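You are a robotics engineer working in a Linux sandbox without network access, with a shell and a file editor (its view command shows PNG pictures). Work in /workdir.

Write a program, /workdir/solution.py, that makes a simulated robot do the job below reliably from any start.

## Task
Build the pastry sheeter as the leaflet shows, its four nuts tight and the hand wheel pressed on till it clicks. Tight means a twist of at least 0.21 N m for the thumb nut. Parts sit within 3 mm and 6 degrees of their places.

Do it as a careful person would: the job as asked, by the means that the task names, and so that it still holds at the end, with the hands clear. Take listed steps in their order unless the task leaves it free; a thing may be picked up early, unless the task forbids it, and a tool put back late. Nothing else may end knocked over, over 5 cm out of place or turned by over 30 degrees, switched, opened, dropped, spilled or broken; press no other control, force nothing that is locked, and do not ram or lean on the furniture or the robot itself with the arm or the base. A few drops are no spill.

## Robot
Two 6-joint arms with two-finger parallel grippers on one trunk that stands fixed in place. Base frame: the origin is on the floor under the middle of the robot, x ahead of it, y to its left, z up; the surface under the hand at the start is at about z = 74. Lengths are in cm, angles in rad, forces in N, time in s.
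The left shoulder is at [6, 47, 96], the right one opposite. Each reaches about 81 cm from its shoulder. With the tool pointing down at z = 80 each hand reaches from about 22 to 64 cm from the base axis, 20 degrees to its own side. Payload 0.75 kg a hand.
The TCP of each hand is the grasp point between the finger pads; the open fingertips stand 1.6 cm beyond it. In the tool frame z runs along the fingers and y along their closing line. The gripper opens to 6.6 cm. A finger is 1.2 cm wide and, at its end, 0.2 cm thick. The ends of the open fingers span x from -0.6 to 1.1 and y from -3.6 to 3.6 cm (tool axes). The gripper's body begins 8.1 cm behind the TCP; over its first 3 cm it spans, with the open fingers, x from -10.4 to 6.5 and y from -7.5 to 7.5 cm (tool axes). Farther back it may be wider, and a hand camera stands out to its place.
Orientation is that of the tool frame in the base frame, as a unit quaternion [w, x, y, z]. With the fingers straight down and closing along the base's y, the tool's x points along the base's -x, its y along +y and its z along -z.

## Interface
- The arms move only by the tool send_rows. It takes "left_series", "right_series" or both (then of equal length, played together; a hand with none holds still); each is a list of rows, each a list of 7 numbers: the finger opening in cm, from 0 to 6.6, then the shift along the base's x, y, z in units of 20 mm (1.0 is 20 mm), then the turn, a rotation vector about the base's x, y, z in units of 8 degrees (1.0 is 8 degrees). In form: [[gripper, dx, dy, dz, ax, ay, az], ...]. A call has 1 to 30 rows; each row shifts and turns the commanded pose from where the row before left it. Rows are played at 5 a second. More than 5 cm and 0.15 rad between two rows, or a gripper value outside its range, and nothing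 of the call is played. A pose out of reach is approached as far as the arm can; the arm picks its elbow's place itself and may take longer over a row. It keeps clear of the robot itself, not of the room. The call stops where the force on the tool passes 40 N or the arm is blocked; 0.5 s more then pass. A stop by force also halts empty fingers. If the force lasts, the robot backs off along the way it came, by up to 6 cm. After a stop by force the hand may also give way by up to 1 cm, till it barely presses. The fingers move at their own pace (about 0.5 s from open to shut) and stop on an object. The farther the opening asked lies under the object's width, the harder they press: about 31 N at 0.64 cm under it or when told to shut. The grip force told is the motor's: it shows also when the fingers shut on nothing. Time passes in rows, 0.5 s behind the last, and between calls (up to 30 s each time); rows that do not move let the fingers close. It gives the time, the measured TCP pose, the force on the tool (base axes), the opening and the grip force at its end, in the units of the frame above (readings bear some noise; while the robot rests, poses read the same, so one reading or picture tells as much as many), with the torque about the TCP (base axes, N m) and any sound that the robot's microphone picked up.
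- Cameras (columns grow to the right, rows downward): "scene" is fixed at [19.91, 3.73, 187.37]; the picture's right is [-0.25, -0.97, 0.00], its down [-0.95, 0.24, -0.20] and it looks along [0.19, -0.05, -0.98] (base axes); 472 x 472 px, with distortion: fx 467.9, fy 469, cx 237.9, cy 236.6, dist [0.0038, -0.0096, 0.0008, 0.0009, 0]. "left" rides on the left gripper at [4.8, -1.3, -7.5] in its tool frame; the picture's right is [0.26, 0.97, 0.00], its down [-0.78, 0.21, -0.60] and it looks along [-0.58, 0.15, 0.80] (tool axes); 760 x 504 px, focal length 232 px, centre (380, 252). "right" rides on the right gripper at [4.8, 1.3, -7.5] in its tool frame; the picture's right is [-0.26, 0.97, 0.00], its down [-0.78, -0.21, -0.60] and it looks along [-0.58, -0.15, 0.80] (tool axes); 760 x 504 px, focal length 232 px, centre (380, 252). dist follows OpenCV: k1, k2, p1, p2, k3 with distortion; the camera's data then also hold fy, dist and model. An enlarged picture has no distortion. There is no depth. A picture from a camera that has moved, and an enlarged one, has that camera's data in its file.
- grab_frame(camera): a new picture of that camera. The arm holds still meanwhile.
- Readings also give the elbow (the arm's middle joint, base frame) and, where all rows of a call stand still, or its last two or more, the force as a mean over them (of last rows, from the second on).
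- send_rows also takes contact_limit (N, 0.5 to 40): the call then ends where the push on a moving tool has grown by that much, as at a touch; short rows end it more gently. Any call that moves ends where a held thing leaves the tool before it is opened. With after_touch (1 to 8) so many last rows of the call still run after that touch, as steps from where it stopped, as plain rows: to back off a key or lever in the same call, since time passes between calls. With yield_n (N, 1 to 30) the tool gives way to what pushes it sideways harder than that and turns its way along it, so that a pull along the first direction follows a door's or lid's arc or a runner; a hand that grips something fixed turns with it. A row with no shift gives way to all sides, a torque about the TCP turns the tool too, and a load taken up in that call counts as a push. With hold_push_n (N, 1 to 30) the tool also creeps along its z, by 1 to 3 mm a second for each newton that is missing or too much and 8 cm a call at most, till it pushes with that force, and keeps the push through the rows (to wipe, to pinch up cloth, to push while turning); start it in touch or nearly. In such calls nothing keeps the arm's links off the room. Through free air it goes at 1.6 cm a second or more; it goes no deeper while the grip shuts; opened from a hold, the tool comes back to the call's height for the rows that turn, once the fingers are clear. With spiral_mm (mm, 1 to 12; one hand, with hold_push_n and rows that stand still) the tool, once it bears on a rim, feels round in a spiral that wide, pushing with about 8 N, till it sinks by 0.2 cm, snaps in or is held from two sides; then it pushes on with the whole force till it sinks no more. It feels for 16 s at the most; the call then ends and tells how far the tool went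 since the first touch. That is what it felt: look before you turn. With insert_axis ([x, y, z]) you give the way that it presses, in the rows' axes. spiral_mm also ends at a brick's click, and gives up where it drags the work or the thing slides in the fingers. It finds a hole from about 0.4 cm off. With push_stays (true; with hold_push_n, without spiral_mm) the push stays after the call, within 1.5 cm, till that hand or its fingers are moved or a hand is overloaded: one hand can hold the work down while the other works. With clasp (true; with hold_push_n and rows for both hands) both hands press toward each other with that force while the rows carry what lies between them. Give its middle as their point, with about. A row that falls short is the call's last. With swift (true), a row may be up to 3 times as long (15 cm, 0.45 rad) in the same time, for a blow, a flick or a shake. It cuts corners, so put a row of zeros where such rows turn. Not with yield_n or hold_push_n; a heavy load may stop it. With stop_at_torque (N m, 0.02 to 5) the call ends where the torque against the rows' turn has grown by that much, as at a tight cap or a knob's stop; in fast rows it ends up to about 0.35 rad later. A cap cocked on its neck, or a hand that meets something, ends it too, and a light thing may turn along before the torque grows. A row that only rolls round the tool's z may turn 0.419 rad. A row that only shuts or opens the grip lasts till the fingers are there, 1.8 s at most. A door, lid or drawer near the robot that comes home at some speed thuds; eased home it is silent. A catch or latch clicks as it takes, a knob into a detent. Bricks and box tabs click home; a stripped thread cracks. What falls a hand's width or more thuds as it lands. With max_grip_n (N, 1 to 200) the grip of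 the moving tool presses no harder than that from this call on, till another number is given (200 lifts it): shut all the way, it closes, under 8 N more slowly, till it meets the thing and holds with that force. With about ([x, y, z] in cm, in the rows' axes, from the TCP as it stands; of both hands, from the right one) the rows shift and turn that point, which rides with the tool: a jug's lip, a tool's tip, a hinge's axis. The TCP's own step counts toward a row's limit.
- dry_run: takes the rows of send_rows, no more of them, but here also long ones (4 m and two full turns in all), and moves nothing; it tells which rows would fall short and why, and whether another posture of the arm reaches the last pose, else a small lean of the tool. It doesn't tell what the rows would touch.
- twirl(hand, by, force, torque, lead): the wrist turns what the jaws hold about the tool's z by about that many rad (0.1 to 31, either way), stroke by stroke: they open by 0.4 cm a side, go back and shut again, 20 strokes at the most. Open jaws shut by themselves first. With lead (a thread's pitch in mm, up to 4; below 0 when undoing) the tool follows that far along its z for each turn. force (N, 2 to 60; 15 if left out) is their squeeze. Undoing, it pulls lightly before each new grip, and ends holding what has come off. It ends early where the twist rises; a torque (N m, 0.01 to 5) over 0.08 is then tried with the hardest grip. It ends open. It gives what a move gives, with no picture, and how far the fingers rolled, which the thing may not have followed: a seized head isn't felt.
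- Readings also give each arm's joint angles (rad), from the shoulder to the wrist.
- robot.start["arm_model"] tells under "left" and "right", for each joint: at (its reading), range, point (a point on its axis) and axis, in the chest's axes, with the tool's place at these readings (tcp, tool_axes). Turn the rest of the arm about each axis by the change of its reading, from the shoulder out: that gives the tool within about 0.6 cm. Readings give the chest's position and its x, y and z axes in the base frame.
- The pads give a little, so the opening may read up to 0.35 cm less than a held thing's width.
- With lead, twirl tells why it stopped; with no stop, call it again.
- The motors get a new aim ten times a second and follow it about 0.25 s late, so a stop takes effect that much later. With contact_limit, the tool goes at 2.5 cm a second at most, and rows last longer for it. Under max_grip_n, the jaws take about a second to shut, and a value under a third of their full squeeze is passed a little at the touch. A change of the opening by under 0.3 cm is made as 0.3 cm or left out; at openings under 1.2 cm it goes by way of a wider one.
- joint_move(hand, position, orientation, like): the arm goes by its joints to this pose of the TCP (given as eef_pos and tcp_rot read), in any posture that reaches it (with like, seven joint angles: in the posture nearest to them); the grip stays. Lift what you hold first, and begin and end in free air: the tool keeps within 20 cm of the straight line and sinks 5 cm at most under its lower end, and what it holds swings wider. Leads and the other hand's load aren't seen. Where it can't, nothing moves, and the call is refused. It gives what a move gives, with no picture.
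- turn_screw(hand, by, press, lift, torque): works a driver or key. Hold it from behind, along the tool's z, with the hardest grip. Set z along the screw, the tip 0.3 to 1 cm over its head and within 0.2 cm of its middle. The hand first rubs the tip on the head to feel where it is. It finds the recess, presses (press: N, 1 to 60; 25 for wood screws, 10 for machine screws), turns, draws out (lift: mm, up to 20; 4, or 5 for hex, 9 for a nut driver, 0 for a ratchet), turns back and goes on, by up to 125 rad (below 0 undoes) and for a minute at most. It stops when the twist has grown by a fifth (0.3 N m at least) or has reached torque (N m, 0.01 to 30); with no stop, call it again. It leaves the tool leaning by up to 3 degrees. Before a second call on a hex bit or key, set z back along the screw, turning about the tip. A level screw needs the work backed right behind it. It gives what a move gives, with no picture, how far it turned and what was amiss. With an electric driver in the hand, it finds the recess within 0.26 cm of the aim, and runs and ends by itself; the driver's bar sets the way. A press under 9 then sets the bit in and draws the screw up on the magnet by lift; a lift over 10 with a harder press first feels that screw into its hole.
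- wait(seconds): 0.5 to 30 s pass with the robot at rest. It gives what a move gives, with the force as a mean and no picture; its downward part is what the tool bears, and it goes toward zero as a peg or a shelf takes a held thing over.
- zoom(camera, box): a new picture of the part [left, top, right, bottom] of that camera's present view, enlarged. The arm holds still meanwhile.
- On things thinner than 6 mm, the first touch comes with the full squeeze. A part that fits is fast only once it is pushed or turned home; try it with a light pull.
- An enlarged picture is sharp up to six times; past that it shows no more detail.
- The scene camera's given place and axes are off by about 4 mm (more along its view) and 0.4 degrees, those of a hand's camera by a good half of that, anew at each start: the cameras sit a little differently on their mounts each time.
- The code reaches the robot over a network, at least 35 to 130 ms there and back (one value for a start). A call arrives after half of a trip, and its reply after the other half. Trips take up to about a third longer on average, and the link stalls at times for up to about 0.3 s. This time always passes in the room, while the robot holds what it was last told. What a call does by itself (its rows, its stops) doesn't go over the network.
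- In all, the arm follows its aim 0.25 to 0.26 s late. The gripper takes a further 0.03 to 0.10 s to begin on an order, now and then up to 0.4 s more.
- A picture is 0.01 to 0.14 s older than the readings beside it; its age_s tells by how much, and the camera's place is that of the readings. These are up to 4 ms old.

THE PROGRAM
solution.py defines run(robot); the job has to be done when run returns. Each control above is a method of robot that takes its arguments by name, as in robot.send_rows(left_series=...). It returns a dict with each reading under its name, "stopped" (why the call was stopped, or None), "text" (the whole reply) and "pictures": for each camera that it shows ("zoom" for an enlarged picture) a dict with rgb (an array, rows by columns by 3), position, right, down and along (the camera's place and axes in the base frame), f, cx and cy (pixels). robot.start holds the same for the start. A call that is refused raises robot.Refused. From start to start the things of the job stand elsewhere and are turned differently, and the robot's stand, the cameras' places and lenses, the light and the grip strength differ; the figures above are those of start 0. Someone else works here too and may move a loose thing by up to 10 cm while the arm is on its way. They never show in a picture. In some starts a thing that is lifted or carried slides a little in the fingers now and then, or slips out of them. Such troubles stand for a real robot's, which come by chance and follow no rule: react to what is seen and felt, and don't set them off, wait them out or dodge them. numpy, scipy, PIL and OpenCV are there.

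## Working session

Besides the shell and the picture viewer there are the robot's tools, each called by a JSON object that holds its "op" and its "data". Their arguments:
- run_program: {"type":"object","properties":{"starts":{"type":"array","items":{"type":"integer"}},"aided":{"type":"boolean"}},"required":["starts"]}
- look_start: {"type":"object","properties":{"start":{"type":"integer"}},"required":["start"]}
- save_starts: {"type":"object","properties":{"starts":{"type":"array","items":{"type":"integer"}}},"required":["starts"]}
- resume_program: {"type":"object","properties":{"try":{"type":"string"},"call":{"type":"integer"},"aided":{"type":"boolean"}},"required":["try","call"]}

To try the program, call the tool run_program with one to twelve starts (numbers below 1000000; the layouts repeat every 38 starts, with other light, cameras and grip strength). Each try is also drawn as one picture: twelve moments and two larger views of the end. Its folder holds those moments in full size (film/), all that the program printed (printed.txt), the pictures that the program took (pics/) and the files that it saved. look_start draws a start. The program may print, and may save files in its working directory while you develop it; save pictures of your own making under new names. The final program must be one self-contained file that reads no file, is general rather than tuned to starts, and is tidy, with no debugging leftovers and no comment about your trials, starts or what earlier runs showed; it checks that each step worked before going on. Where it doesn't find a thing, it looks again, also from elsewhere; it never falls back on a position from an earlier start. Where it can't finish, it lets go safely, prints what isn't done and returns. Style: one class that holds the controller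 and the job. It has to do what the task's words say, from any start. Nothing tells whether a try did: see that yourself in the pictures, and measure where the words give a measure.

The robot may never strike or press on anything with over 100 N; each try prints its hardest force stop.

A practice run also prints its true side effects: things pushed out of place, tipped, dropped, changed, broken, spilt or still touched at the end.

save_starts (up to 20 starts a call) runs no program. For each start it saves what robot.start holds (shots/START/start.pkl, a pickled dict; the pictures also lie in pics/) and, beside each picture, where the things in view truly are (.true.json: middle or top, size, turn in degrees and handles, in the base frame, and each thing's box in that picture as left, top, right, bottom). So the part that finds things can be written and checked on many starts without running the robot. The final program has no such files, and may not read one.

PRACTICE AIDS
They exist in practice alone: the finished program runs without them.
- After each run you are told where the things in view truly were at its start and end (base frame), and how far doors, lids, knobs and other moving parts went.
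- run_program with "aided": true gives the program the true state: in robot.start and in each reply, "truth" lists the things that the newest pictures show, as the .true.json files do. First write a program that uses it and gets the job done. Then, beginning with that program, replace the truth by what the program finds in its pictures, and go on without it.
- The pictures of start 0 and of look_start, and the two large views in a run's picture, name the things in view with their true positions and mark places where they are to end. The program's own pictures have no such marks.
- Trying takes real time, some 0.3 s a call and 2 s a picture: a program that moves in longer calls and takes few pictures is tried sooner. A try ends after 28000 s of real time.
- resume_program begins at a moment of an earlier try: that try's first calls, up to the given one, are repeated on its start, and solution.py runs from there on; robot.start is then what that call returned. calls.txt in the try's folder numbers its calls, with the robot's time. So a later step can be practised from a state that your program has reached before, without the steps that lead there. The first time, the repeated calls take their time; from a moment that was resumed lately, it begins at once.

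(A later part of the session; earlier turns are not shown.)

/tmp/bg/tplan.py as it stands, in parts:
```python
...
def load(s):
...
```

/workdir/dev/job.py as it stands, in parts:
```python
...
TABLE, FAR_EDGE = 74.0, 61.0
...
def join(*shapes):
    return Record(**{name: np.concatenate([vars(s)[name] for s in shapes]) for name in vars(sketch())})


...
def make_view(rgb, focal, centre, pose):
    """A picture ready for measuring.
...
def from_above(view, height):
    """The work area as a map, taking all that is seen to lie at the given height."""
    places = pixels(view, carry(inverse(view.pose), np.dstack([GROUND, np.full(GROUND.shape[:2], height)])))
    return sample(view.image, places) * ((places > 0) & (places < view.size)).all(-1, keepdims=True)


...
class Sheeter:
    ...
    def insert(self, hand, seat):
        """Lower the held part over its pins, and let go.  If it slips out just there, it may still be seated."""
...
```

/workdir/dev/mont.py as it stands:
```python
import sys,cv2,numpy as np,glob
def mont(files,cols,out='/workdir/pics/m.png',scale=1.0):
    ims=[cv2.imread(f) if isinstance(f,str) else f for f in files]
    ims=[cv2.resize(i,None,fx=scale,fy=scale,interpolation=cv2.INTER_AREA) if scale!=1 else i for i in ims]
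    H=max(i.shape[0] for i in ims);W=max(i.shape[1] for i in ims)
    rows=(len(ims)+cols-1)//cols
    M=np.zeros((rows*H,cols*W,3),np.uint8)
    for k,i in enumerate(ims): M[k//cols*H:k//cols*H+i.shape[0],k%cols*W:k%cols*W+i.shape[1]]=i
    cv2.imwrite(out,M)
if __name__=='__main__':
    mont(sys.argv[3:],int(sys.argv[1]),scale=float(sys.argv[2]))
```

```bash
cd /workdir && cat src/c_vision.py
```

```text
# ---------------------------------------------------------------- pictures

def camera_pose(picture):
    u, _, v = np.linalg.svd(np.c_[picture["right"], picture["down"], picture["along"]])
    return frame(u @ v, picture["position"])


def make_view(rgb, focal, centre, pose):
    """A picture ready for measuring.

    Its blockers, in the camera's axes, hide whatever lies behind them; worth is what an edge counts for, by its
    direction, row and column.
    """
    image = cv2.GaussianBlur(rgb.astype(np.float32), (0, 0), 0.9)
    grain = length(image[::3, 2:] - image[::3, :-2], axis=2)
    return Record(rgb=rgb, image=image, focal=focal, centre=np.array(centre) - 0.5, pose=pose, blockers=sketch(),
                  size=np.array(rgb.shape[1::-1]), noise=max(0.25, np.median(grain[grain > 0])), fields={},
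                  worth=np.broadcast_to(np.float32(1), (8, *rgb.shape[:2])))


def pixels(view, points):
    """Where points, given in the camera's axes, appear."""
    return points[..., :2] / np.maximum(points[..., 2:], 0.1) * view.focal + view.centre


def sample(image, places):
    return cv2.remap(image, places.astype(np.float32), None, cv2.INTER_LINEAR, borderMode=cv2.BORDER_REPLICATE)


def hidden(points, shape):
    """Which points lie behind the shape's solids; both are in the camera's axes."""
    rays = points / length(points, axis=1, keepdims=True)
    middles, radii = shape.bounds[:, :3], shape.bounds[:, 3]
    point, body = np.nonzero((middles ** 2).sum(1) - np.maximum(rays @ middles.T, 0) ** 2 < radii ** 2)
    planes = shape.planes[body]
    slope = np.einsum("ijk,ik->ij", planes[..., :3], points[point]) + 1e-9
    crossing = -(planes[..., 3] + 0.02) / slope
    enters, leaves = np.where(slope < 0, crossing, 0).max(1), np.where(slope > 0, crossing, 1).min(1)
    behind = np.zeros(len(points), bool)
    behind[point[np.maximum(enters, 0) < np.minimum(leaves, 1)]] = True
    return behind


def in_sight(view, points):
    """Which points, given in the camera's axes, the view shows."""
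    places = pixels(view, points)
    return (points[:, 2] > 2) & ((places > 0) & (places < view.size)).all(1) & ~hidden(points, view.blockers)


def visible_edges(view, shape, pose):
    """The edge points of a shape that the view shows, with their pixels and their normals there."""
    local = moved(shape, inverse(view.pose) @ pose)
    sideways = np.cross(local.tangents, -local.points)
    distance = length(sideways, axis=1, keepdims=True) + 1e-9
    sideways /= distance
    radii = local.radii[:, None]
    sine = np.minimum(np.abs(radii) / distance, 1)
    points = (local.points + radii * sideways * np.sqrt(1 - sine ** 2)
              + np.abs(radii) * sine * np.cross(sideways, local.tangents))
    places, depth = pixels(view, points), np.maximum(points[:, 2:], 0.1)
    along = local.tangents[:, :2] - points[:, :2] * local.tangents[:, 2:] / depth
    foreshortening = length(along, axis=1)
    shown = np.flatnonzero((depth[:, 0] > 2) & (foreshortening > 0.15) & (local.weights > 0)
                           & (places > 3).all(1) & (places < view.size - 4).all(1))
    for blockers in (local, view.blockers):
        shown = shown[~hidden(points[shown], blockers)]
    along = along[shown] / foreshortening[shown, None]
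    return Record(points=points[shown], places=places[shown], along=along, normals=along[:, ::-1] * (-1, 1),
                  weights=local.weights[shown], span=0.12 * view.focal * foreshortening[shown] / depth[shown, 0],
                  directions=np.rint(np.arctan2(along[:, 0], -along[:, 1]) / np.pi * 8).astype(int) % 8)


def unexplained(view, world):
    """The view in which the edges of known things count for little."""
    edges, worth = visible_edges(view, world, np.eye(4)), view.worth.copy()
    widths = np.clip(0.4 * view.focal / edges.points[:, 2], 5, 30).astype(int)
    for place, step, width, k in zip(edges.places, edges.along * edges.span[:, None], widths, edges.directions):
        for layer in (k - 1, k, k - 7):
            cv2.line(worth[layer], np.int32(place - step), np.int32(place + step), 0.25, width)
    return Record(**{**vars(view), "worth": worth, "fields": {}})


def edge_peaks(view, edges, reach):
    """Offsets and strengths of the picture's edges across each edge point."""
    steps = np.arange(-reach - 2, reach + 3)
    width = np.linspace(-1, 1, 5)[:, None] * (edges.along * np.clip(edges.span, 0.7, 4)[:, None])[:, None]
    grid = (edges.places[:, None] + steps[:, None] * edges.normals[:, None])[:, :, None] + width[:, None]
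    profile = sample(view.image, grid.reshape(len(grid), -1, 2)).reshape(len(grid), -1, 5, 3).mean(2)
    slope = length(profile[:, 2:] - profile[:, :-2], axis=2)
    before, here, after = slope[:, :-2], slope[:, 1:-1], slope[:, 2:]
    peak = (here > before) & (here >= after)
    offsets = steps[2:-2] + np.where(peak, 0.5 * (before - after) / np.minimum(before - 2 * here + after, -1e-6), 0)
    strength = np.where(peak, np.maximum(here - 1.2 * view.noise, 0), 0)
    return offsets, strength / (strength + 4 * view.noise + 3)


def doubt(turns, shifts, axes=np.eye(4)):
    """Weight matrix of a pose known to so many degrees and cm about and along the given axes."""
    both = np.kron(np.eye(2), axes[:3, :3])
    return both @ np.diag(np.r_[np.radians(turns) * np.ones(3), shifts * np.ones(3)] ** -2.0) @ both.T


def nudged(pose, step):
    """The pose turned about its own origin and shifted, in the room's axes."""
    return frame(to_pose(step)[:3, :3] @ pose[:3, :3], pose[:3, 3] + step[3:])


def step_between(a, b):
    return np.r_[to_vector(b @ inverse(a))[:3], b[:3, 3] - a[:3, 3]]


def fit(view, shape, pose, prior, reaches=(10, 5, 3), expected=None):
    """Draw a shape onto the picture's edges.  The score is the share of its edges that were found."""
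    expected = pose if expected is None else expected
    for reach in reaches:
        edges = visible_edges(view, shape, pose)
        if len(edges.points) < 15:
            return Record(pose=expected, score=0.0, seen=0, amount=0.0, weight=prior)
        offsets, strengths = edge_peaks(view, edges, reach)
        x, depth = edges.points, edges.points[:, 2:]
        pull = view.focal / depth * np.c_[edges.normals, -(edges.normals * x[:, :2]).sum(1, keepdims=True) / depth]
        pull = pull @ view.pose[:3, :3].T
        jacobian = np.c_[np.cross(carry(view.pose, x) - pose[:3, 3], pull), pull]
        back, step = step_between(pose, expected), np.zeros(6)
        for spread in np.geomspace(reach / 2, max(0.8, reach / 6), 6):
            belief = strengths * np.exp(-0.5 * ((offsets - (jacobian @ step)[:, None]) / spread) ** 2)
            total = belief.sum(1)
            weighted = jacobian.T * (0.25 * edges.weights * total / (total + 0.15) / spread ** 2)
            weight = weighted @ jacobian + prior
            step = np.linalg.solve(weight, weighted @ ((belief * offsets).sum(1) / (total + 1e-9)) + prior @ back)
        pose = nudged(pose, step)
    found = (strengths * np.exp(-0.5 * ((offsets - (jacobian @ step)[:, None]) / 1.2) ** 2)).max(1)
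    found *= view.worth[(edges.directions, *edges.places.T[::-1].astype(int))]
    return Record(pose=pose, score=np.average(found, weights=edges.weights), seen=len(found),
                  amount=edges.weights.sum(), weight=weight)


def edge_directions(image, noise):
    """Strength (0 to 1) and direction of the edge at each pixel."""
    gx, gy = cv2.Sobel(image, -1, 1, 0, scale=0.25), cv2.Sobel(image, -1, 0, 1, scale=0.25)
    doubled = (gx * gx - gy * gy).sum(2), 2 * (gx * gy).sum(2)
    strength = np.maximum(np.sqrt(np.hypot(*doubled)) - noise, 0)
    return strength / (strength + 4 * noise + 6), 0.5 * np.arctan2(doubled[1], doubled[0])


def edge_field(view, slack):
    """For each of eight directions, how strong an edge lies within slack pixels."""
    if slack not in view.fields:
        image = cv2.GaussianBlur(view.image, (0, 0), 0.5 + slack / 5) * (1 + slack / 8)
        strength, angle = edge_directions(image, view.noise)
        disc = cv2.getStructuringElement(cv2.MORPH_ELLIPSE, (2 * slack + 1,) * 2)
        layers = (cv2.dilate(view.worth[k] * strength * np.cos(angle - k * np.pi / 8) ** 8, disc) for k in range(8))
        view.fields[slack] = np.stack([cv2.GaussianBlur(layer, (0, 0), 0.3 + slack / 2) for layer in layers])
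    return view.fields[slack]


def credit(shape, seen):
    """How much a match counts when only so many of a shape's edge points are seen."""
    return np.interp(seen / len(shape.points), (0.05, 0.35), (0.4, 1))


def fits_near(view, shape, poses, span, prior, plane=np.eye(3)[:2], tries=4, pitch=0.15):
    """Fits of a shape that lies near one of the poses, shifted by up to span within the plane."""
    scale = view.focal / length(view.pose[:3, 3] - poses[0][:3, 3])
    pitch = max(pitch, 3 / scale, span / 20)
    slack = int(np.clip(round(0.6 * pitch * scale), 1, 10))
    field, ticks = edge_field(view, slack), np.arange(-int(span / pitch), int(span / pitch) + 1) * pitch
    shifts = np.stack(np.meshgrid(ticks, ticks), -1).reshape(-1, 2) @ plane
    guesses = []
    for pose in poses:
        edges = visible_edges(view, shape, pose)
        if len(edges.points) < 15:
            continue
        some = np.linspace(0, len(edges.points) - 1, min(len(edges.points), 240)).astype(int)
        places = np.rint(pixels(view, edges.points[some] + (shifts @ view.pose[:3, :3])[:, None])).astype(int)
        places = np.clip(places, 0, view.size - 1)
        scores = field[edges.directions[some], places[..., 1], places[..., 0]].mean(1).reshape(len(ticks), -1)
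        scores *= credit(shape, len(edges.points))
        tops = np.flatnonzero(scores >= cv2.dilate(scores, np.ones((3, 3))))
        guesses += [(scores.flat[k], shift(*shifts[k]) @ pose) for k in tops]
    guesses.sort(key=lambda guess: -guess[0])
    reaches = (5 * slack + 6, 3 * slack + 4, 7, 4, 3)
    return ([fit(view, shape, pose, prior, reaches) for _, pose in guesses[:tries]]
            or [Record(pose=poses[0], score=0.0, seen=0, amount=0.0, weight=prior)])


def locate(*arguments, **options):
    return max(fits_near(*arguments, **options), key=lambda found: found.score)


# ---------------------------------------------------------------- finding parts on the table

CELL = 0.2
GROUND = np.stack(np.meshgrid(*(np.arange(*span, CELL) for span in WORK_AREA), indexing="ij"), -1)
ON_TABLE, LEVEL, ANYHOW = doubt((0.6, 0.6, 20), (2, 2, 0.5)), doubt((0.5, 0.5, 10), (2, 2, 0.15)), doubt(8, 0.6)


def cell_of(points):
    cells = np.clip((points[..., :2] - GROUND[0, 0]) / CELL, 0, np.subtract(GROUND.shape[:2], 1))
    return tuple(np.moveaxis(cells.astype(int), -1, 0))


def from_above(view, height):
    """The work area as a map, taking all that is seen to lie at the given height."""
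    places = pixels(view, carry(inverse(view.pose), np.dstack([GROUND, np.full(GROUND.shape[:2], height)])))
    return sample(view.image, places) * ((places > 0) & (places < view.size)).all(-1, keepdims=True)


def colours(image, table):
    """How much each pixel looks like each material, from 0 to 1, judged against the table's colour."""
    ratio = np.log((image + 4) / (table + 4))
    light, red, blue = ratio.mean(-1), ratio[..., 0] - ratio[..., 1], ratio[..., 2] - ratio[..., 1]
    grey = np.interp(np.hypot(red, blue), (0.15, 0.3), (1, 0))
    return {"red": np.interp(red - np.maximum(-blue, 0), (0.1, 0.35), (0, 1)),
            "yellow": np.interp(-blue - np.maximum(red, 0), (0.1, 0.35), (0, 1)),
            "green": np.interp(-red, (0.08, 0.22), (0, 1)),
            "black": grey * np.interp(light, (-0.55, -0.2), (1, 0)),
            "white": grey * np.interp(light, (-0.8, -0.4, 0.15), (0, 0.5, 1)),
            "steel": grey * np.interp(light, (-1.4, -0.8), (0, 1)),
            "wood": np.interp(np.minimum(red, -blue), (0.04, 0.14), (0, 1)) * np.interp(red, (0.6, 0.8), (1, 0)),
            "table": grey * np.interp(light, (-0.65, -0.45, 0.3, 0.45), (0, 1, 1, 0))}


def outline(shape, pose, flatten, size):
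    """A mask of what a shape covers; flatten takes points in the room to the mask's columns and rows."""
    mask = np.zeros(size, np.uint8)
    corners = np.rint(16 * flatten(carry(pose, shape.corners))).astype(np.int32)
    for polygon in corners.reshape(len(shape.planes), -1, 2):
        cv2.fillConvexPoly(mask, cv2.convexHull(polygon), 255, cv2.LINE_AA, 4)
    return mask.astype(np.float32) / 255


def footprint(shape, pose, eye=(0, 0, 1e6)):
    """The map cells that a shape covers, seen from straight above or from a given place."""
    def flatten(points):
        ground = eye + (points - eye) * (TABLE - eye[2]) / (points[:, 2:] - eye[2])
        return (ground[:, :2] - GROUND[0, 0])[:, ::-1] / CELL
    return outline(shape, pose, flatten, GROUND.shape[:2]) > 0.5


def silhouette_kernels(shape, pose, ray, level, half):
    """Weights for both edge layers, its own colour and the colour round it, of a shape seen along a ray."""
    mask = outline(shape, pose, lambda p: (p - (p[:, 2:] - level) * ray / ray[2])[:, 1::-1] / CELL + half,
                   (2 * half + 1,) * 2)
    soft = cv2.GaussianBlur(mask, (0, 0), 1.2)
    gx, gy = cv2.Sobel(soft, -1, 1, 0), cv2.Sobel(soft, -1, 0, 1)
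    slope = np.hypot(gx, gy) + 1e-6
    rim = cv2.dilate(mask, np.ones((7, 7))) - mask
    return ((gx * gx - gy * gy) / slope / slope.sum(), 2 * gx * gy / slope / slope.sum(),
            0.5 * mask / mask.sum() - 0.15 * rim / rim.sum(), 0.4 * rim / rim.sum())


def on_stand(part, pose):
    return part.stand is not None and abs(pose[2, 3] - TABLE - part.stances[0][2, 3]) < 0.5


def likely_places(view, part, rest, table, free):
    """Poses at which a part's silhouette and colour match the map, the best first."""
    body = sketch(planes=part.shape.planes[:1], corners=part.shape.corners[:16])
    corners = carry(rest, body.corners)
    level, extent = corners[:, 2].mean(), length(corners[:, :2], axis=1).max()
    image = from_above(view, level)
    strength, angle = edge_directions(image, 1.5 * view.noise)
    looks = colours(image, table)
    layers = np.float32([strength * np.cos(2 * angle), strength * np.sin(2 * angle), looks[part.colour],
                         looks["wood" if on_stand(part, rest) else "table"]])
    half = int((extent + np.ptp(corners[:, 2])) / CELL) + 5
    layers = np.pad(layers, ((0, 0), (half, half), (half, half)))
    yaws = [0.0] if (part is NUT or part is WHEEL) and abs(rest[2, 2]) > 0.9 else np.arange(0, np.pi, 0.6 / extent)
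    best, heading = np.zeros(free.shape), np.zeros(free.shape)
    rows, columns = 155, 150
    for i, j in product(range(0, free.shape[0], rows), range(0, free.shape[1], columns)):
        patch = np.s_[i:i + rows, j:j + columns]
        around = layers[:, i:i + rows + 2 * half, j:j + columns + 2 * half]
        if not (around[2, half:-half, half:-half] * free[patch] > 0.5).any():
            continue
        ray = np.r_[GROUND[patch].mean((0, 1)), level] - view.pose[:3, 3]
        for yaw in yaws:
            kernels = silhouette_kernels(body, spin(2, yaw) @ rest, ray, level, half)
            score = sum(cv2.matchTemplate(layer, kernel, cv2.TM_CCORR) for layer, kernel in zip(around, kernels))
            heading[patch][score > best[patch]] = yaw
            best[patch] = np.maximum(best[patch], score)
    best *= free
    tops = np.argwhere((best >= cv2.dilate(best, np.ones((11, 11)))) & (best > 0.45))
    return [shift(*GROUND[i, j], 0) @ spin(2, heading[i, j]) @ rest
            for i, j in sorted(tops, key=lambda cell: -best[tuple(cell)])]


def colour_match(view, part, pose, tone, ground):
    """How well a part shows its own colour, and one of the ground's colours round it; tone is the table's."""
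    corners = part.shape.corners[:16]
    middle = corners.mean(0)
    spokes = np.r_[corners, (corners + np.roll(corners, 1, 0)) / 2, (corners + np.roll(corners, 8, 0)) / 2] - middle
    inner = (middle + spokes * np.linspace(0.3, 0.8, 4)[:, None, None]).reshape(-1, 3)
    outer = middle + spokes + 1.2 * spokes / length(spokes, axis=1, keepdims=True)
    shares = []
    for points, names in ((inner, [part.colour]), (outer, ground)):
        points = carry(inverse(view.pose) @ pose, points)
        shown = in_sight(view, points)
        looks = colours(sample(view.image, pixels(view, points)[None]), tone)
        shares.append(np.max([looks[name][0] for name in names], 0)[shown].sum() / max(shown.sum(), 1))
    return np.interp(shares[0], (0.1, 0.7), (0.3, 1)) * np.interp(shares[1], (0.1, 0.55), (0.5, 1))


def poses_round(pose, degrees):
    """The pose turned about the upright through its own origin."""
    return shift(*pose[:3, 3]) @ turn(2, list(degrees)) @ frame(pose[:3, :3])


def recognise(view, part, pose, table, span=0.8, headings=(0,)):
    """Fit a part that rests near a pose; the score counts both its edges and its colour."""
    found = locate(view, part.shape, poses_round(pose, headings), span, ON_TABLE, tries=3)
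    ground = ["table"] if not on_stand(part, pose) else ["table", "wood"] if part is BED else ["wood"]
    found.score *= colour_match(view, part, found.pose, table[cell_of(pose[:3, 3])], ground)
    return found


def height_map(world):
    heights = np.full(GROUND.shape[:2], TABLE, np.float32)
    for corners in sorted(world.corners.reshape(-1, 16, 3), key=lambda corners: corners[:, 2].max()):
        cv2.fillConvexPoly(heights, cv2.convexHull(np.int32(np.c_[cell_of(corners)[::-1]])), corners[:, 2].max())
    return heights


def resting_poses(part, centre, radius, heights):
    """Poses round a point in which a part would lie on, or lean against, whatever stands there."""
    ticks = np.arange(-radius, radius + 0.1, 1.5)
    spots = centre[:2] + [spot for spot in product(ticks, ticks) if length(spot) < radius + 1]
    rolls, pitches = np.mgrid[-48:49:8, -48:49:8].reshape(2, -1)
    tilts, middle, poses = np.hypot(rolls, pitches), part.shape.corners[:16].mean(0), []
    for stance, heading in product(part.stances[bool(part.stand):], range(0, 180 if len(part.alike) == 2 else 360, 12)):
        leaning = turn(2, heading) @ turn(1, pitches) @ turn(0, rolls) @ frame(stance[:3, :3]) @ shift(*-middle)
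        dots = carry(leaning, filled(part.shape)[::2])
        for spot in spots:
            levels = (heights[cell_of(dots[..., :2] + spot)] - dots[..., 2]).max(1)
            steady = levels[tilts == 0] <= levels[tilts < 12].min()
            lowest = np.argmin(levels + (1 if steady else 0.008) * tilts)
            poses.append(shift(*spot, levels[lowest]) @ leaning[lowest])
    return poses


def tell_apart(view, part, found):
    """The pose of a fit, or that of its look-alike if this explains more of the picture."""
    if part.flip is None:
        return found.pose
    fits = [fit(view, part.shape, pose, doubt(1, 0.1), (3,)) for pose in (found.pose, found.pose @ part.flip)]
    return max(fits, key=lambda other: (other.score - 0.45 * found.score) * other.amount).pose


def find(view, part, rest, count, table, free):
    """Fits of a kind of part on the map's free cells, the best first and none overlapping another."""
    fits = [recognise(view, part, pose, table, 1.2, part.headings)
            for pose in likely_places(view, part, rest, table, free)[:2 * count + 6]]
    free, chosen = free.copy(), []
    for found in sorted(fits, key=lambda found: -found.score):
        mask = footprint(part.shape, found.pose)
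        if found.score > 0.25 and mask.any() and free[mask].mean() > 0.8:
            free[mask] = False
            chosen.append(found)
    return chosen[:count]


def stub_evidence(view, pose):
    """How much the picture looks like an axle where a roller's long stub would be."""
    grid = np.array(list(product(np.linspace(10.5, 12.4, 12), np.linspace(-1.1, 1.1, 15), (0,))))
    strip = sample(view.image, pixels(view, carry(inverse(view.pose) @ pose, grid)).reshape(12, 15, 2))
    return length(np.diff(np.median(np.log(strip + 10), 0), axis=0), axis=1).sum()


def counter_top(view):
    """Maps of the table's colour and of the cells that show bare table."""
    image = from_above(view, TABLE)
    middle = (np.abs(GROUND - (45, -8)) < (15, 42)).all(-1) & image.any(-1)
    typical = np.median(image[middle], 0) if middle.any() else np.full(3, 128.0)
    smooth = (colours(image, typical)["steel"] > 0.5) & (edge_directions(image, 1.5 * view.noise)[0] < 0.45)
    _, labels = cv2.connectedComponents(cv2.erode(smooth.astype(np.uint8), np.ones((3, 3))), connectivity=4)
    sizes = np.bincount(labels[middle], minlength=labels.max() + 1)
    sizes[0] = 0
    bare = sizes[labels] > 0.15 * sizes.max()
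    known = np.float32(np.dstack([image, np.ones(bare.shape)]) * bare[..., None])
    spread = cv2.GaussianBlur(known, (0, 0), 10) + 0.05 * cv2.GaussianBlur(known, (0, 0), 40) + 1e-4 * np.r_[typical, 1]
    return np.float32(spread[..., :3] / spread[..., 3:]), bare
```

```bash
cd /workdir && grep survey runs/045_start24/log.txt | head -3 | cut -c1-500; cat > /tmp/v.py <<'EOF'
import sys,pickle; sys.path.insert(0,'/workdir/dev')
from wrap import *
rgb,f,c,p=pickle.load(open(sys.argv[1],'rb'))
v=make_view(rgb,f,c,p)
im=from_above(v,TABLE)[::-1,::-1]
cv2.imwrite('/workdir/pics/m.png',cv2.resize(im[...,::-1],None,fx=1.7,fy=1.7))
EOF
python3 /tmp/v.py runs/045_start24/scene_0062.pkl; cat dev/tfind.py | head -60; ls shots | tr '\n' ' '
```

```text
62 m2 survey brpl(44,-30) dobe(51,28) dobe(60,29) loro(40,-62)?4 shro(39,26) hawh(70,-30) rebl(31,-28) rebl(32,-33) blbl(62,-18) blbl(30,-23) whbl(62,-31) whbl(76,2)?3 dogu(60,-42) dogu(60,3) thnu(33,-13) thnu(43,12) thnu(57,-58)?2 thnu(57,-51)?3
342 m12 survey loro(57,-34)?7r0
367 m14 survey loro(47,-63)?7r0
import sys,pickle,time,json,glob; sys.path.insert(0,'/workdir/dev')
from job import *
from mont import mont
np.set_printoptions(precision=1,suppress=True,linewidth=200)
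def draw(view,items):
    im=np.ascontiguousarray(view.rgb[:,:,::-1].clip(0,255).astype(np.uint8))
    for shape,T in items:
        for p in visible_edges(view,shape,T).places: cv2.circle(im,(int(round(p[0]*8)),int(round(p[1]*8))),5,(255,0,255),-1,cv2.LINE_AA,3)
    return im
if __name__=='__main__':
  ims=[]
  for f in sorted(glob.glob('runs/012_start*/scene.pkl')):
    s=int(f.split('start')[1].split('/')[0]); t=time.time()
    v=make_view(*pickle.load(open(f,'rb'))); table,bare=counter_top(v); free=np.ones(bare.shape,bool); f0=free.copy()
    out=[]; items=[]
    tr=json.load(open(f'shots/{s}/pics/000_scene.true.json'))['things']
    for k in KINDS:
        F=find(v,k,shift(0,0,TABLE+k.rest),k.count+1,table,free); 
        for i,x in enumerate(F):
            e=min(length(np.array(t['centre'][:2])-x.pose[:2,3]) for t in tr)
            if i<k.count: free[footprint(k.shape,x.pose)]=False; items.append((k.shape,x.pose)); v.blockers=join(v.blockers,moved(k.shape,inverse(v.pose)@x.pose))
            out.append(('%s %.2f/%.1f' if i<k.count else '(%s %.2f/%.0f)')%(k.name[:3] if i==0 else '',x.score,e))
        if len(F)<k.count: out.append('MISSING '+k.name)
        if k is BASE: out.append('yaw %.0f/%.0f'%(np.degrees(np.arctan2(*F[0].pose[1::-1,0])),tr[0]['yaw']))
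    print(s,'%.1fs'%(time.time()-t),'n%.1f'%v.noise,' '.join(out))
    v.blockers=sketch(); v.image=draw(v,items).astype(np.float32); im=from_above(v,74); im[~f0]*=.4; im[bare]*=(.8,1,.8); ims.append(im[::-1,::-1].astype(np.uint8))
  mont(ims,3)
0 1 10 11 12 13 14 15 16 17 18 19 2 20 21 22 23 24 25 26 27 28 29 3 30 31 32 33 34 35 36 37 4 5 6 7 8 9 [ WARN:0@1.363] global loadsave.cpp:1063 imwrite_ Unsupported depth image for selected encoder is fallbacked to CV_8U.
```

View /workdir/pics/m.png

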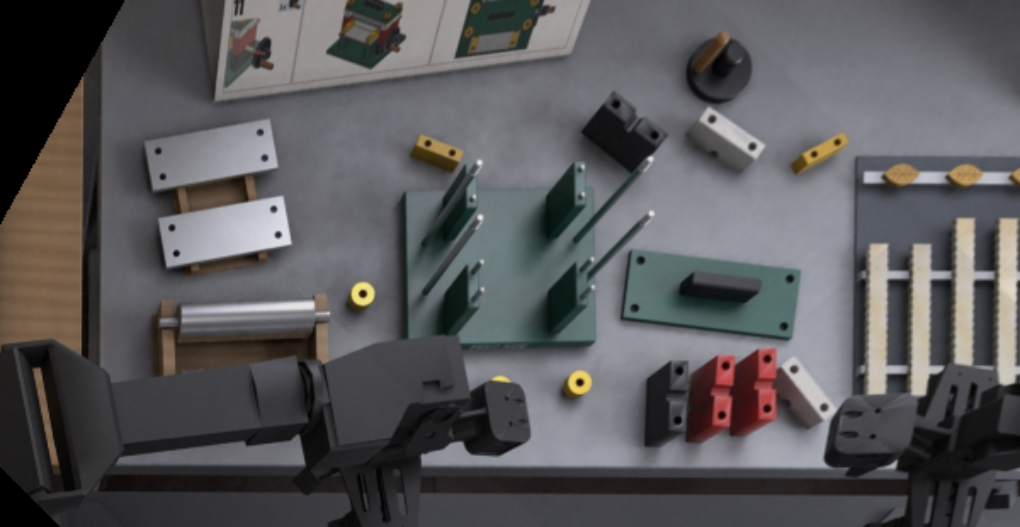

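```bash
cd /workdir && sed -n 1,290p src/a_geometry.py
```

```text
"""Builds the pastry sheeter with both arms.

Every part is an edge model that is fitted to the pictures.  The arms calibrate
themselves on the sheeter's base, and each grasp, hand-over and insertion is
chosen for reach and clearance.  Lengths are in cm, poses are 4 x 4 matrices.
"""
import heapq
import re
from contextlib import suppress
from functools import lru_cache
from itertools import islice, product
from types import SimpleNamespace as Record

import cv2
import numpy as np
from scipy.optimize import least_squares
from scipy.spatial import ConvexHull
from scipy.spatial.transform import Rotation

TABLE, FAR_EDGE = 74.0, 61.0
WORK_AREA = ((17.0, 79.0), (-66.0, 54.0))
UP = np.array([0.0, 0.0, 1.0])
inverse = np.linalg.inv
length = np.linalg.norm


# ---------------------------------------------------------------- poses

def frame(rotation=np.eye(3), position=(0, 0, 0)):
    pose = np.eye(4)
    pose[:3, :3], pose[:3, 3] = rotation, position
    return pose


def shift(x, y, z):
    return frame(position=(x, y, z))


def spin(axis, angle):
    """Turn about axis 0, 1 or 2 by one angle or an array of them, in rad."""
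    pose = np.tile(np.eye(4), np.shape(angle) + (1, 1))
    i, j = (axis + 1) % 3, (axis + 2) % 3
    pose[..., i, i] = pose[..., j, j] = np.cos(angle)
    pose[..., j, i], pose[..., i, j] = np.sin(angle), -np.sin(angle)
    return pose


def turn(axis, degrees):
    return spin(axis, np.radians(degrees))


def lifted(pose, height, way=UP):
    """The pose moved along a direction by one distance or an array of them."""
    moved = pose + np.zeros(np.shape(height) + (1, 1))
    moved[..., :3, 3] += np.multiply.outer(height, way)
    return moved


def carry(pose, points):
    return points @ np.swapaxes(pose[..., :3, :3], -1, -2) + pose[..., None, :3, 3]


def to_vector(pose):
    return np.r_[Rotation.from_matrix(pose[:3, :3]).as_rotvec(), pose[:3, 3]]


def to_pose(vector):
    return frame(Rotation.from_rotvec(vector[:3]).as_matrix(), vector[3:])


def apart(a, b):
    """Distance and angle (degrees) between two poses."""
    step = to_vector(inverse(a) @ b)
    return length(step[3:]), np.degrees(length(step[:3]))


def pointing_down(direction):
    """The smallest turn that makes a direction point down."""
    axis = np.cross(direction, -UP) + (1e-9, 0, 0)
    return to_pose(np.r_[axis / length(axis) * np.arctan2(length(axis), -direction[2]), 0, 0, 0])


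def upright(pose, height):
    """The level pose with the same heading, at the given height."""
    return shift(*pose[:2, 3], height) @ spin(2, np.arctan2(pose[1, 0], pose[0, 0]))


# ---------------------------------------------------------------- the arms

SHOULDER = {"left": np.array([6.0, 47.0, 96.0]), "right": np.array([6.0, -47.0, 96.0])}
JOINT_SIGNS = {"left": np.array([-1, 1, 1, -1, 1, -1]), "right": np.ones(6)}
UPPER_ARM, FOREARM, HAND_LENGTH = (5.955, 0.0, 30.0), 30.0, 19.98
JOINT_LIMITS = np.array([[-2.0, -1.2, 0.5, -2.6, 0.3, -2.95], [2.0, 1.2, 2.9, 2.6, 2.1, 2.95]])
JOINT_LEVERS = np.array([50.0, 50.0, 35.0, 20.0, 20.0, 8.0])
ARM_ERRORS = np.r_[np.radians([1.5, 1.5, 1.5, 4, 4, 4, 0.3, 0.3, 0.3]), 0.25, 0.25, 0.25]  # joints, camera mount
STIFFNESS = np.array([155, 196, 196, 90, 90, 30])  # N m per rad
FULL_STRETCH, SAFE_MOMENT, FULL_MOMENT = 59.2, 32.3, 36.5
FINGERS_DOWN = turn(1, 180)
PAD = np.array([0.25, 0.0, 0.9])
WIDEST = 6.6


def arm_frames(side, joints):
    """Poses of the elbow, the wrist and the tool."""
    q = np.moveaxis(joints, -1, 0)
    elbow = shift(*SHOULDER[side]) @ spin(2, q[0]) @ spin(1, q[1]) @ shift(*UPPER_ARM)
    wrist = elbow @ spin(1, q[2]) @ shift(0, 0, FOREARM) @ spin(2, q[3]) @ spin(1, q[4])
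    return elbow, wrist, wrist @ spin(2, q[5]) @ shift(0, 0, HAND_LENGTH)


def tool_at(side, joints):
    return arm_frames(side, joints)[2]


def joints_for(side, tool, limit=FULL_STRETCH + 0.4):
    """Joint angles for tool poses, and the stretch from shoulder to wrist that they ask for."""
    x, y, z = np.moveaxis(tool[..., :3, 3] - HAND_LENGTH * tool[..., :3, 2] - SHOULDER[side], -1, 0)
    upper, crook = length(UPPER_ARM), np.arctan2(UPPER_ARM[0], UPPER_ARM[2])
    waist, stretch = np.arctan2(y, x), np.sqrt(x * x + y * y + z * z)
    bend = np.arccos((np.clip(stretch, 5, limit) ** 2 - upper ** 2 - FOREARM ** 2) / (2 * upper * FOREARM))
    pitch = np.arctan2(np.hypot(x, y), z) - np.arctan2(FOREARM * np.sin(bend), upper + FOREARM * np.cos(bend))
    rest = spin(1, -pitch - bend) @ spin(2, -waist) @ tool
    joints = (waist, pitch - crook, bend + crook, np.arctan2(rest[..., 1, 2], rest[..., 0, 2]),
              np.arccos(np.clip(rest[..., 2, 2], -1, 1)), np.arctan2(rest[..., 2, 1], -rest[..., 2, 0]))
    return np.stack(joints, -1), stretch


def moments(joints, load):
    """How hard the arm's weight and a load bear on the shoulder and the elbow, as their sag in mrad."""
    q = np.moveaxis(joints, -1, 0)
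    elbow = UPPER_ARM[0] * np.cos(q[1]) + UPPER_ARM[2] * np.sin(q[1])
    forearm = FOREARM * np.sin(q[1] + q[2])
    hand = HAND_LENGTH * (np.sin(q[1] + q[2]) * np.cos(q[4]) + np.cos(q[1] + q[2]) * np.sin(q[4]) * np.cos(q[3]))
    return (0.30 * elbow + 0.25 * (elbow + forearm) + (0.09 + 0.5 * load) * (elbow + forearm + hand),
            0.14 * forearm + (0.05 + 0.5 * load) * (forearm + hand))


def joint_play(joints, load):
    """Middle and half width of the band in which a joint's command may lie without moving it."""
    on_shoulder, on_elbow = moments(joints, load)
    middle = np.array([0, -on_shoulder, -on_elbow, 0, 0, 0])
    half = np.array([2.8, 8 + 0.5 * abs(on_shoulder), 4.5 + 0.6 * abs(on_elbow), 3.5, 4.5, 2.5])
    return middle / 1000, half / 1000


# ---------------------------------------------------------------- shapes

def sketch(**fields):
    """A shape: visible edges (points, tangents, radii, weights) and convex solids (planes, corners, dots)."""
    empty = dict(points=(0, 3), tangents=(0, 3), radii=(0,), weights=(0,),
                 planes=(0, 10, 4), bounds=(0, 4), corners=(0, 3), dots=(0, 3))
    return Record(**{name: np.asarray(fields.get(name, np.zeros(size)), float) for name, size in empty.items()})


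def join(*shapes):
    return Record(**{name: np.concatenate([vars(s)[name] for s in shapes]) for name in vars(sketch())})


def moved(shape, pose):
    rotation = pose[:3, :3].T
    normals = shape.planes[..., :3] @ rotation
    offsets = shape.planes[..., 3:] - normals @ pose[:3, 3:]
    return sketch(points=carry(pose, shape.points), tangents=shape.tangents @ rotation, radii=shape.radii,
                  weights=shape.weights, planes=np.concatenate([normals, offsets], -1),
                  bounds=np.c_[carry(pose, shape.bounds[:, :3]), shape.bounds[:, 3]],
                  corners=carry(pose, shape.corners), dots=carry(pose, shape.dots))


def line(a, b, radius=0.0, weight=1.0):
    """A straight edge; with a radius, one outline of the cylinder round it."""
    a, b = np.asarray(a, float), np.asarray(b, float)
    size = length(b - a)
    count = int(size / (0.2 + size / 100)) + 1
    return sketch(points=a + np.outer((np.arange(count) + 0.5) / count, b - a), radii=[radius] * count,
                  tangents=[(b - a) / size] * count, weights=[weight] * count)


def ring(centre, axis, radius, arc=(0, 360), weight=1.0):
    count = int(max(18, radius * 30) * (arc[1] - arc[0]) / 360)
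    turns = turn(axis, arc[0] + (np.arange(count) + 0.5) / count * (arc[1] - arc[0]))
    return sketch(points=centre + radius * turns[:, :3, (axis + 1) % 3], tangents=turns[:, :3, (axis + 2) % 3],
                  radii=[0] * count, weights=[weight] * count)


def solid(first, second):
    """The convex body between two polygons with the same number of corners."""
    corners = np.r_[first, second].astype(float)
    planes = ConvexHull(corners).equations
    planes = planes[np.unique(planes.round(4) + 0.0, axis=0, return_index=True)[1]]
    ends = zip(np.r_[first, first, second], np.r_[second, np.roll(first, 1, 0), np.roll(second, 1, 0)])
    dots = np.concatenate([np.linspace(a, b, int(length(b - a) / 0.9) + 2) for a, b in ends])
    middle = corners.mean(0)
    return sketch(planes=[np.resize(planes, (10, 4))], corners=np.resize(corners, (16, 3)),
                  dots=np.unique(dots, axis=0), bounds=[np.r_[middle, length(corners - middle, axis=1).max()]])


def rectangle(xs, ys, z):
    return np.array([(xs[0], ys[0], z), (xs[1], ys[0], z), (xs[1], ys[1], z), (xs[0], ys[1], z)])


def slab(xs, ys, zs):
    return solid(rectangle(xs, ys, zs[0]), rectangle(xs, ys, zs[1]))


def box(xs, ys, zs):
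    low, high = rectangle(xs, ys, zs[0]), rectangle(xs, ys, zs[1])
    ends = zip(np.r_[low, low, high], np.r_[high, np.roll(low, 1, 0), np.roll(high, 1, 0)])
    return join(solid(low, high), *(line(a, b) for a, b in ends))


def rod(centre, axis, radius, span, rims=(None, None), weight=1.0):
    """A cylinder; rims gives the radii of the rings seen at its ends (0: none, None: its own)."""
    ends = [np.array(centre, float) + along * np.eye(3)[axis] for along in span]
    octagon = radius * turn(axis, np.arange(8) * 45)[:, :3, (axis + 1) % 3]
    rings = [ring(end, axis, rim or radius, weight=weight) for end, rim in zip(ends, rims) if rim != 0]
    outlines = [line(*ends, sign * radius, weight) for sign in (1, -1)]
    return join(solid(ends[0] + octagon, ends[1] + octagon), *rings, *outlines)


def drilled(size, holes, radius):
    x, y, z = size
    return join(box((-x / 2, x / 2), (-y / 2, y / 2), (0, z)),
                *(ring((*hole, level), 2, radius) for hole in holes for level in (0, z)))


def bearing_block(height, grooves):
    shape = drilled((8.0, 2.0, height), [(2.8, 0), (-2.8, 0)], 0.48)
    for level in grooves:
        cut = (np.abs(shape.points[:, 0]) < 0.65) & (np.abs(shape.points[:, 2] - level) < 0.1)
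        shape.weights[cut] = 0
        arc = (90, 270) if level else (-90, 90)
        shape = join(shape, *(ring((0, y, level), 1, 0.625, arc, 2) for y in (1, -1)),
                     *(line((x, -1, level), (x, 1, level)) for x in (0.625, -0.625)))
    return shape


def roller(stub):
    extension = [rod((0, 0, 0), 0, 0.6, (9.8, stub), (0, None), 4)] if stub > 9.8 else []
    return join(rod((0, 0, 0), 0, 2.0, (-7.5, 7.5)), rod((0, 0, 0), 0, 0.6, (-9.8, -7.5), (None, 0), 2),
                rod((0, 0, 0), 0, 0.6, (7.5, 9.8), (0, 0 if extension else None), 2), *extension)


@lru_cache
def gripper(opening):
    half = opening / 2
    pieces = [slab((-2.8, 2.5), (-7.6, 7.6), (-10.3, -7.4)), slab((4.0, 6.4), (-2.4, 2.4), (-9.2, -6.9)),
              slab((-7.5, 2.0), (-2.0, 2.0), (-14.0, -11.0)), slab((-3.5, 3.5), (-3.5, 3.5), (-23.0, -14.0)),
              solid(*(np.array([(-10.5, y, -9.4), (-6.0, y, -11.0), (-7.5, y, -14.0), (-11.4, y, -12.3)])
                      for y in (-2.3, 2.3)))]
    for sign in (1, -1):
        root = sign * (half + 0.35), sign * (half + 2.75)
        tip = rectangle((-0.4, 0.9), (sign * half, sign * (half + 0.22)), 1.6)
        pieces += [solid(tip, rectangle((-2.4, 2.6), root, -4.0)), slab((-2.8, 2.8), root, (-7.4, -4.0))]
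    return join(*pieces)


def filled(shape):
    """Points along a shape's edges and across its middle."""
    return np.r_[shape.dots, shape.dots * (1, 0.33, 1)]


def depth_outside(points, planes):
    """How far each point lies outside the nearest of the solids."""
    flat = planes.transpose(1, 0, 2).reshape(-1, 4).astype(np.float32)
    heights = flat[:, :3] @ points.T.astype(np.float32) + flat[:, 3:]
    return heights.reshape(10, len(planes), -1).max(0).min(0)


def off_the_robot(points):
    """How far points lie outside the zone that the robot keeps free round its platform and its shoulders."""
    x, y, z = np.moveaxis(points, -1, 0)
    return np.minimum(np.maximum(x - 18.5, z - 84.4), np.maximum(np.hypot(x - 6, np.abs(y) - 47) - 9.8, z - 104))


def clearance(shape, poses, world, care=3.0, floor=TABLE):
    """The gap between the shape at each pose and the world's solids, the table or the robot, at most care."""
    dots = carry(poses, shape.dots)
    gaps = np.minimum(np.minimum(dots[..., 2] - floor, off_the_robot(dots)), care)
    low, high = dots.min((0, 1)) - care, dots.max((0, 1)) + care
    middles, radii = world.bounds[:, :3], world.bounds[:, 3]
    near = length(middles - np.clip(middles, low, high), axis=1) < radii
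    if near.any():
        inside = dots[..., 2] < world.corners[:, 2].max() + care
        gaps[inside] = np.minimum(gaps[inside], depth_outside(dots[inside], world.planes[near]))
    gaps = gaps.min(1)
    others = world.dots[((world.dots > low) & (world.dots < high)).all(1)][::2]
    if len(others):
        local = carry(inverse(poses), others).reshape(-1, 3)
        gaps = np.minimum(gaps, depth_outside(local, shape.planes).reshape(len(poses), -1).min(1))
    return gaps
```

```bash
cd /workdir && python3 - <<'EOF'
import pickle,numpy as np
np.set_printoptions(precision=0,suppress=True)
o=[]
for s in range(38):
    d=pickle.load(open(f'shots/{s}/start.pkl','rb')); p=d['pictures']['scene']
    o.append('%d:%s f%.0f'%(s,np.array(p['position']).round().astype(int).tolist(),p['f']))
print('  '.join(o))
EOF
```

```text
0:[20, 4, 187] f468  1:[21, -90, 148] f436  2:[17, -14, 183] f438  3:[17, -95, 172] f631  4:[22, -17, 186] f418  5:[6, -27, 217] f600  6:[8, 27, 181] f415  7:[26, -5, 181] f396  8:[15, -10, 183] f447  9:[23, 44, 166] f457  10:[-2, 20, 210] f555  11:[24, 16, 181] f400  12:[19, 8, 180] f420  13:[18, -16, 181] f381  14:[15, 13, 186] f447  15:[20, 17, 183] f390  16:[13, 5, 189] f467  17:[21, 17, 182] f392  18:[20, 30, 179] f411  19:[14, 28, 183] f467  20:[14, -74, 145] f456  21:[14, -7, 187] f492  22:[21, 17, 180] f404  23:[11, 18, 186] f446  24:[-23, 53, 189] f540  25:[3, -14, 214] f578  26:[18, 17, 186] f405  27:[19, 24, 182] f407  28:[22, 11, 182] f442  29:[4, 19, 180] f402  30:[25, 7, 185] f457  31:[2, 23, 219] f591  32:[14, 13, 178] f405  33:[18, 10, 188] f406  34:[3, -9, 179] f431  35:[6, 21, 179] f463  36:[21, 16, 179] f400  37:[-1, -3, 217] f578
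```

```bash
cd /workdir && grep -n 'check_seated black\|Trouble' runs/045_start26/log.txt | cut -c1-150; grep -B8 'white block is not where' runs/045_start26/log.txt | cut -c1-150; grep survey runs/045_start26/log.txt | head -1 | cut -c1-400; ls runs/045_start26/ov | grep '^029\|^030\|^032'; python3 dev/mont.py 3 0.5 runs/045_start26/ov/030[0-7]_*.jpg runs/045_start26/ov/029[6-9]_check*.jpg runs/045_start26/ov/0323_*.jpg
```

```text
127:    237 check_seated black blo sc 0.55 n 134 mm[ 1.2 -0.1 -1.3] deg[ 0.6 -1.4  1. ]
164:    289 check_seated black blo sc 0.41 n 140 mm[-0.6  0.5 -0.4] deg[0.6 0.4 0.4]
165:    293 check_seated black blo sc 0.32 n 165 mm[ 0.4 -0.5 -0.2] deg[-0.  -0.2  0.4]
166:Trouble: the black block is not to be seen on its seat
308:Trouble: the white block is not where it was
    499 slide [-0.  -0.7 -0.1] F[ -1.  -0. -11.] d25.9
    500 feel white blo sc 0.72 n 89 mm[ 0.2 -0.3  0.2] deg[0.3 0.1 0.1]
500 m15 plan white block 1s cost 7.1 right +0.0/+10 via [30. -5. 74.] table
    504 feel white blo sc 0.74 n 89 mm[ 0.3 -0.4 -0.5] deg[-0.1  0.1  0.2]
    505 slide [-0.7 -2.3 -2.1] F[ -7. -12.   5.] d46.2
    506 slide [0.4 0.4 0.4] F[-4. -6.  4.] d46.2
508 m15 plan white block 0s cost 2.7 left -3.2/+0 
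    514 sight white blo sc 0.39 n 118 mm[ 35.2 -10.6  -0.9] deg[-0.   0.2 -0.1]
Trouble: the white block is not where it was
64 m2 survey brpl(39,-25) dobe(45,31) dobe(54,31) loro(26,32)?0 shro(34,31) hawh(65,-29) rebl(25,-23) rebl(26,-28) blbl(29,-12) blbl(29,-18) whbl(28,-33) whbl(27,-38) dogu(59,-6) dogu(44,-10) thnu(26,9) thnu(53,-12) thnu(29,1) thnu(25,-6)
0293_check_seated.jpg
0307_make_out.jpg
0307_mo.pkl
0321_make_out.jpg
0321_mo.pkl
0323_make_out.jpg
0323_mo.pkl
0326_sight.jpg
0328_sight.jpg[ WARN:0@0.013] global loadsave.cpp:275 findDecoder imread_('runs/045_start26/ov/029[6-9]_check*.jpg'): can't open/read file: check file path/integrity
Traceback (most recent call last):
  File "/workdir/dev/mont.py", line 11, in <module>
    mont(sys.argv[3:],int(sys.argv[1]),scale=float(sys.argv[2]))
    ~~~~^^^^^^^^^^^^^^^^^^^^^^^^^^^^^^^^^^^^^^^^^^^^^^^^^^^^^^^^
  File "/workdir/dev/mont.py", line 4, in mont
    ims=[cv2.resize(i,None,fx=scale,fy=scale,interpolation=cv2.INTER_AREA) if scale!=1 else i for i in ims]
         ~~~~~~~~~~^^^^^^^^^^^^^^^^^^^^^^^^^^^^^^^^^^^^^^^^^^^^^^^^^^^^^^^
cv2.error: OpenCV(4.12.0) /io/opencv/modules/imgproc/src/resize.cpp:4208: error: (-215:Assertion failed) !ssize.empty() in function 'resize'
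```

View /workdir/pics/m.png

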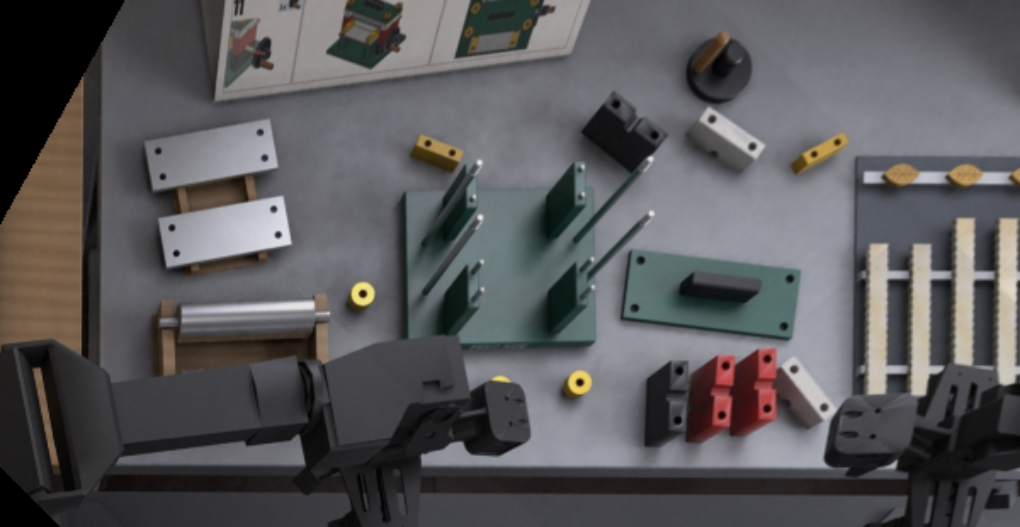

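```bash
cd /workdir && python3 dev/mont.py 2 0.7 runs/045_start26/ov/0289_check*.jpg runs/045_start26/ov/0293_check*.jpg runs/045_start26/ov/0307_make_out.jpg runs/045_start26/ov/0323_*.jpg; grep -h 'check_seated' runs/04[3-5]*/log.txt runs/038*/log.txt | awk '{print $3, $6}' | sort | awk '{a[$1]=a[$1]" "$2} END{for(k in a) print k, substr(a[k],1,70)}'
```

```text
red  0.65 0.66 0.68 0.69 0.69 0.69 0.71 0.72 0.72 0.72 0.72 0.73 0.73 0.73
dough  0.64 0.66 0.70 0.71 0.72 0.72 0.72 0.72 0.73 0.73 0.73 0.74 0.74 0.74
white  0.63 0.70 0.72 0.74 0.75 0.75 0.77 0.77 0.77 0.78 0.78 0.78 0.78 0.79
short-axl  n n n n n n n n n n n n
thumb  0.50 0.50 0.52 0.54 0.55 0.56 0.59 0.60 0.61 0.62 0.62 0.62 0.62 0.63
long-axle  n n n n n n n n n n n n n n n n
bridge  0.54 0.57 0.59 0.61 0.65 0.65 0.66 0.67 0.67 0.68 0.69 0.70
black  0.24 0.32 0.41 0.48 0.53 0.54 0.55 0.55 0.56 0.57 0.57 0.58 0.58 0.58
```

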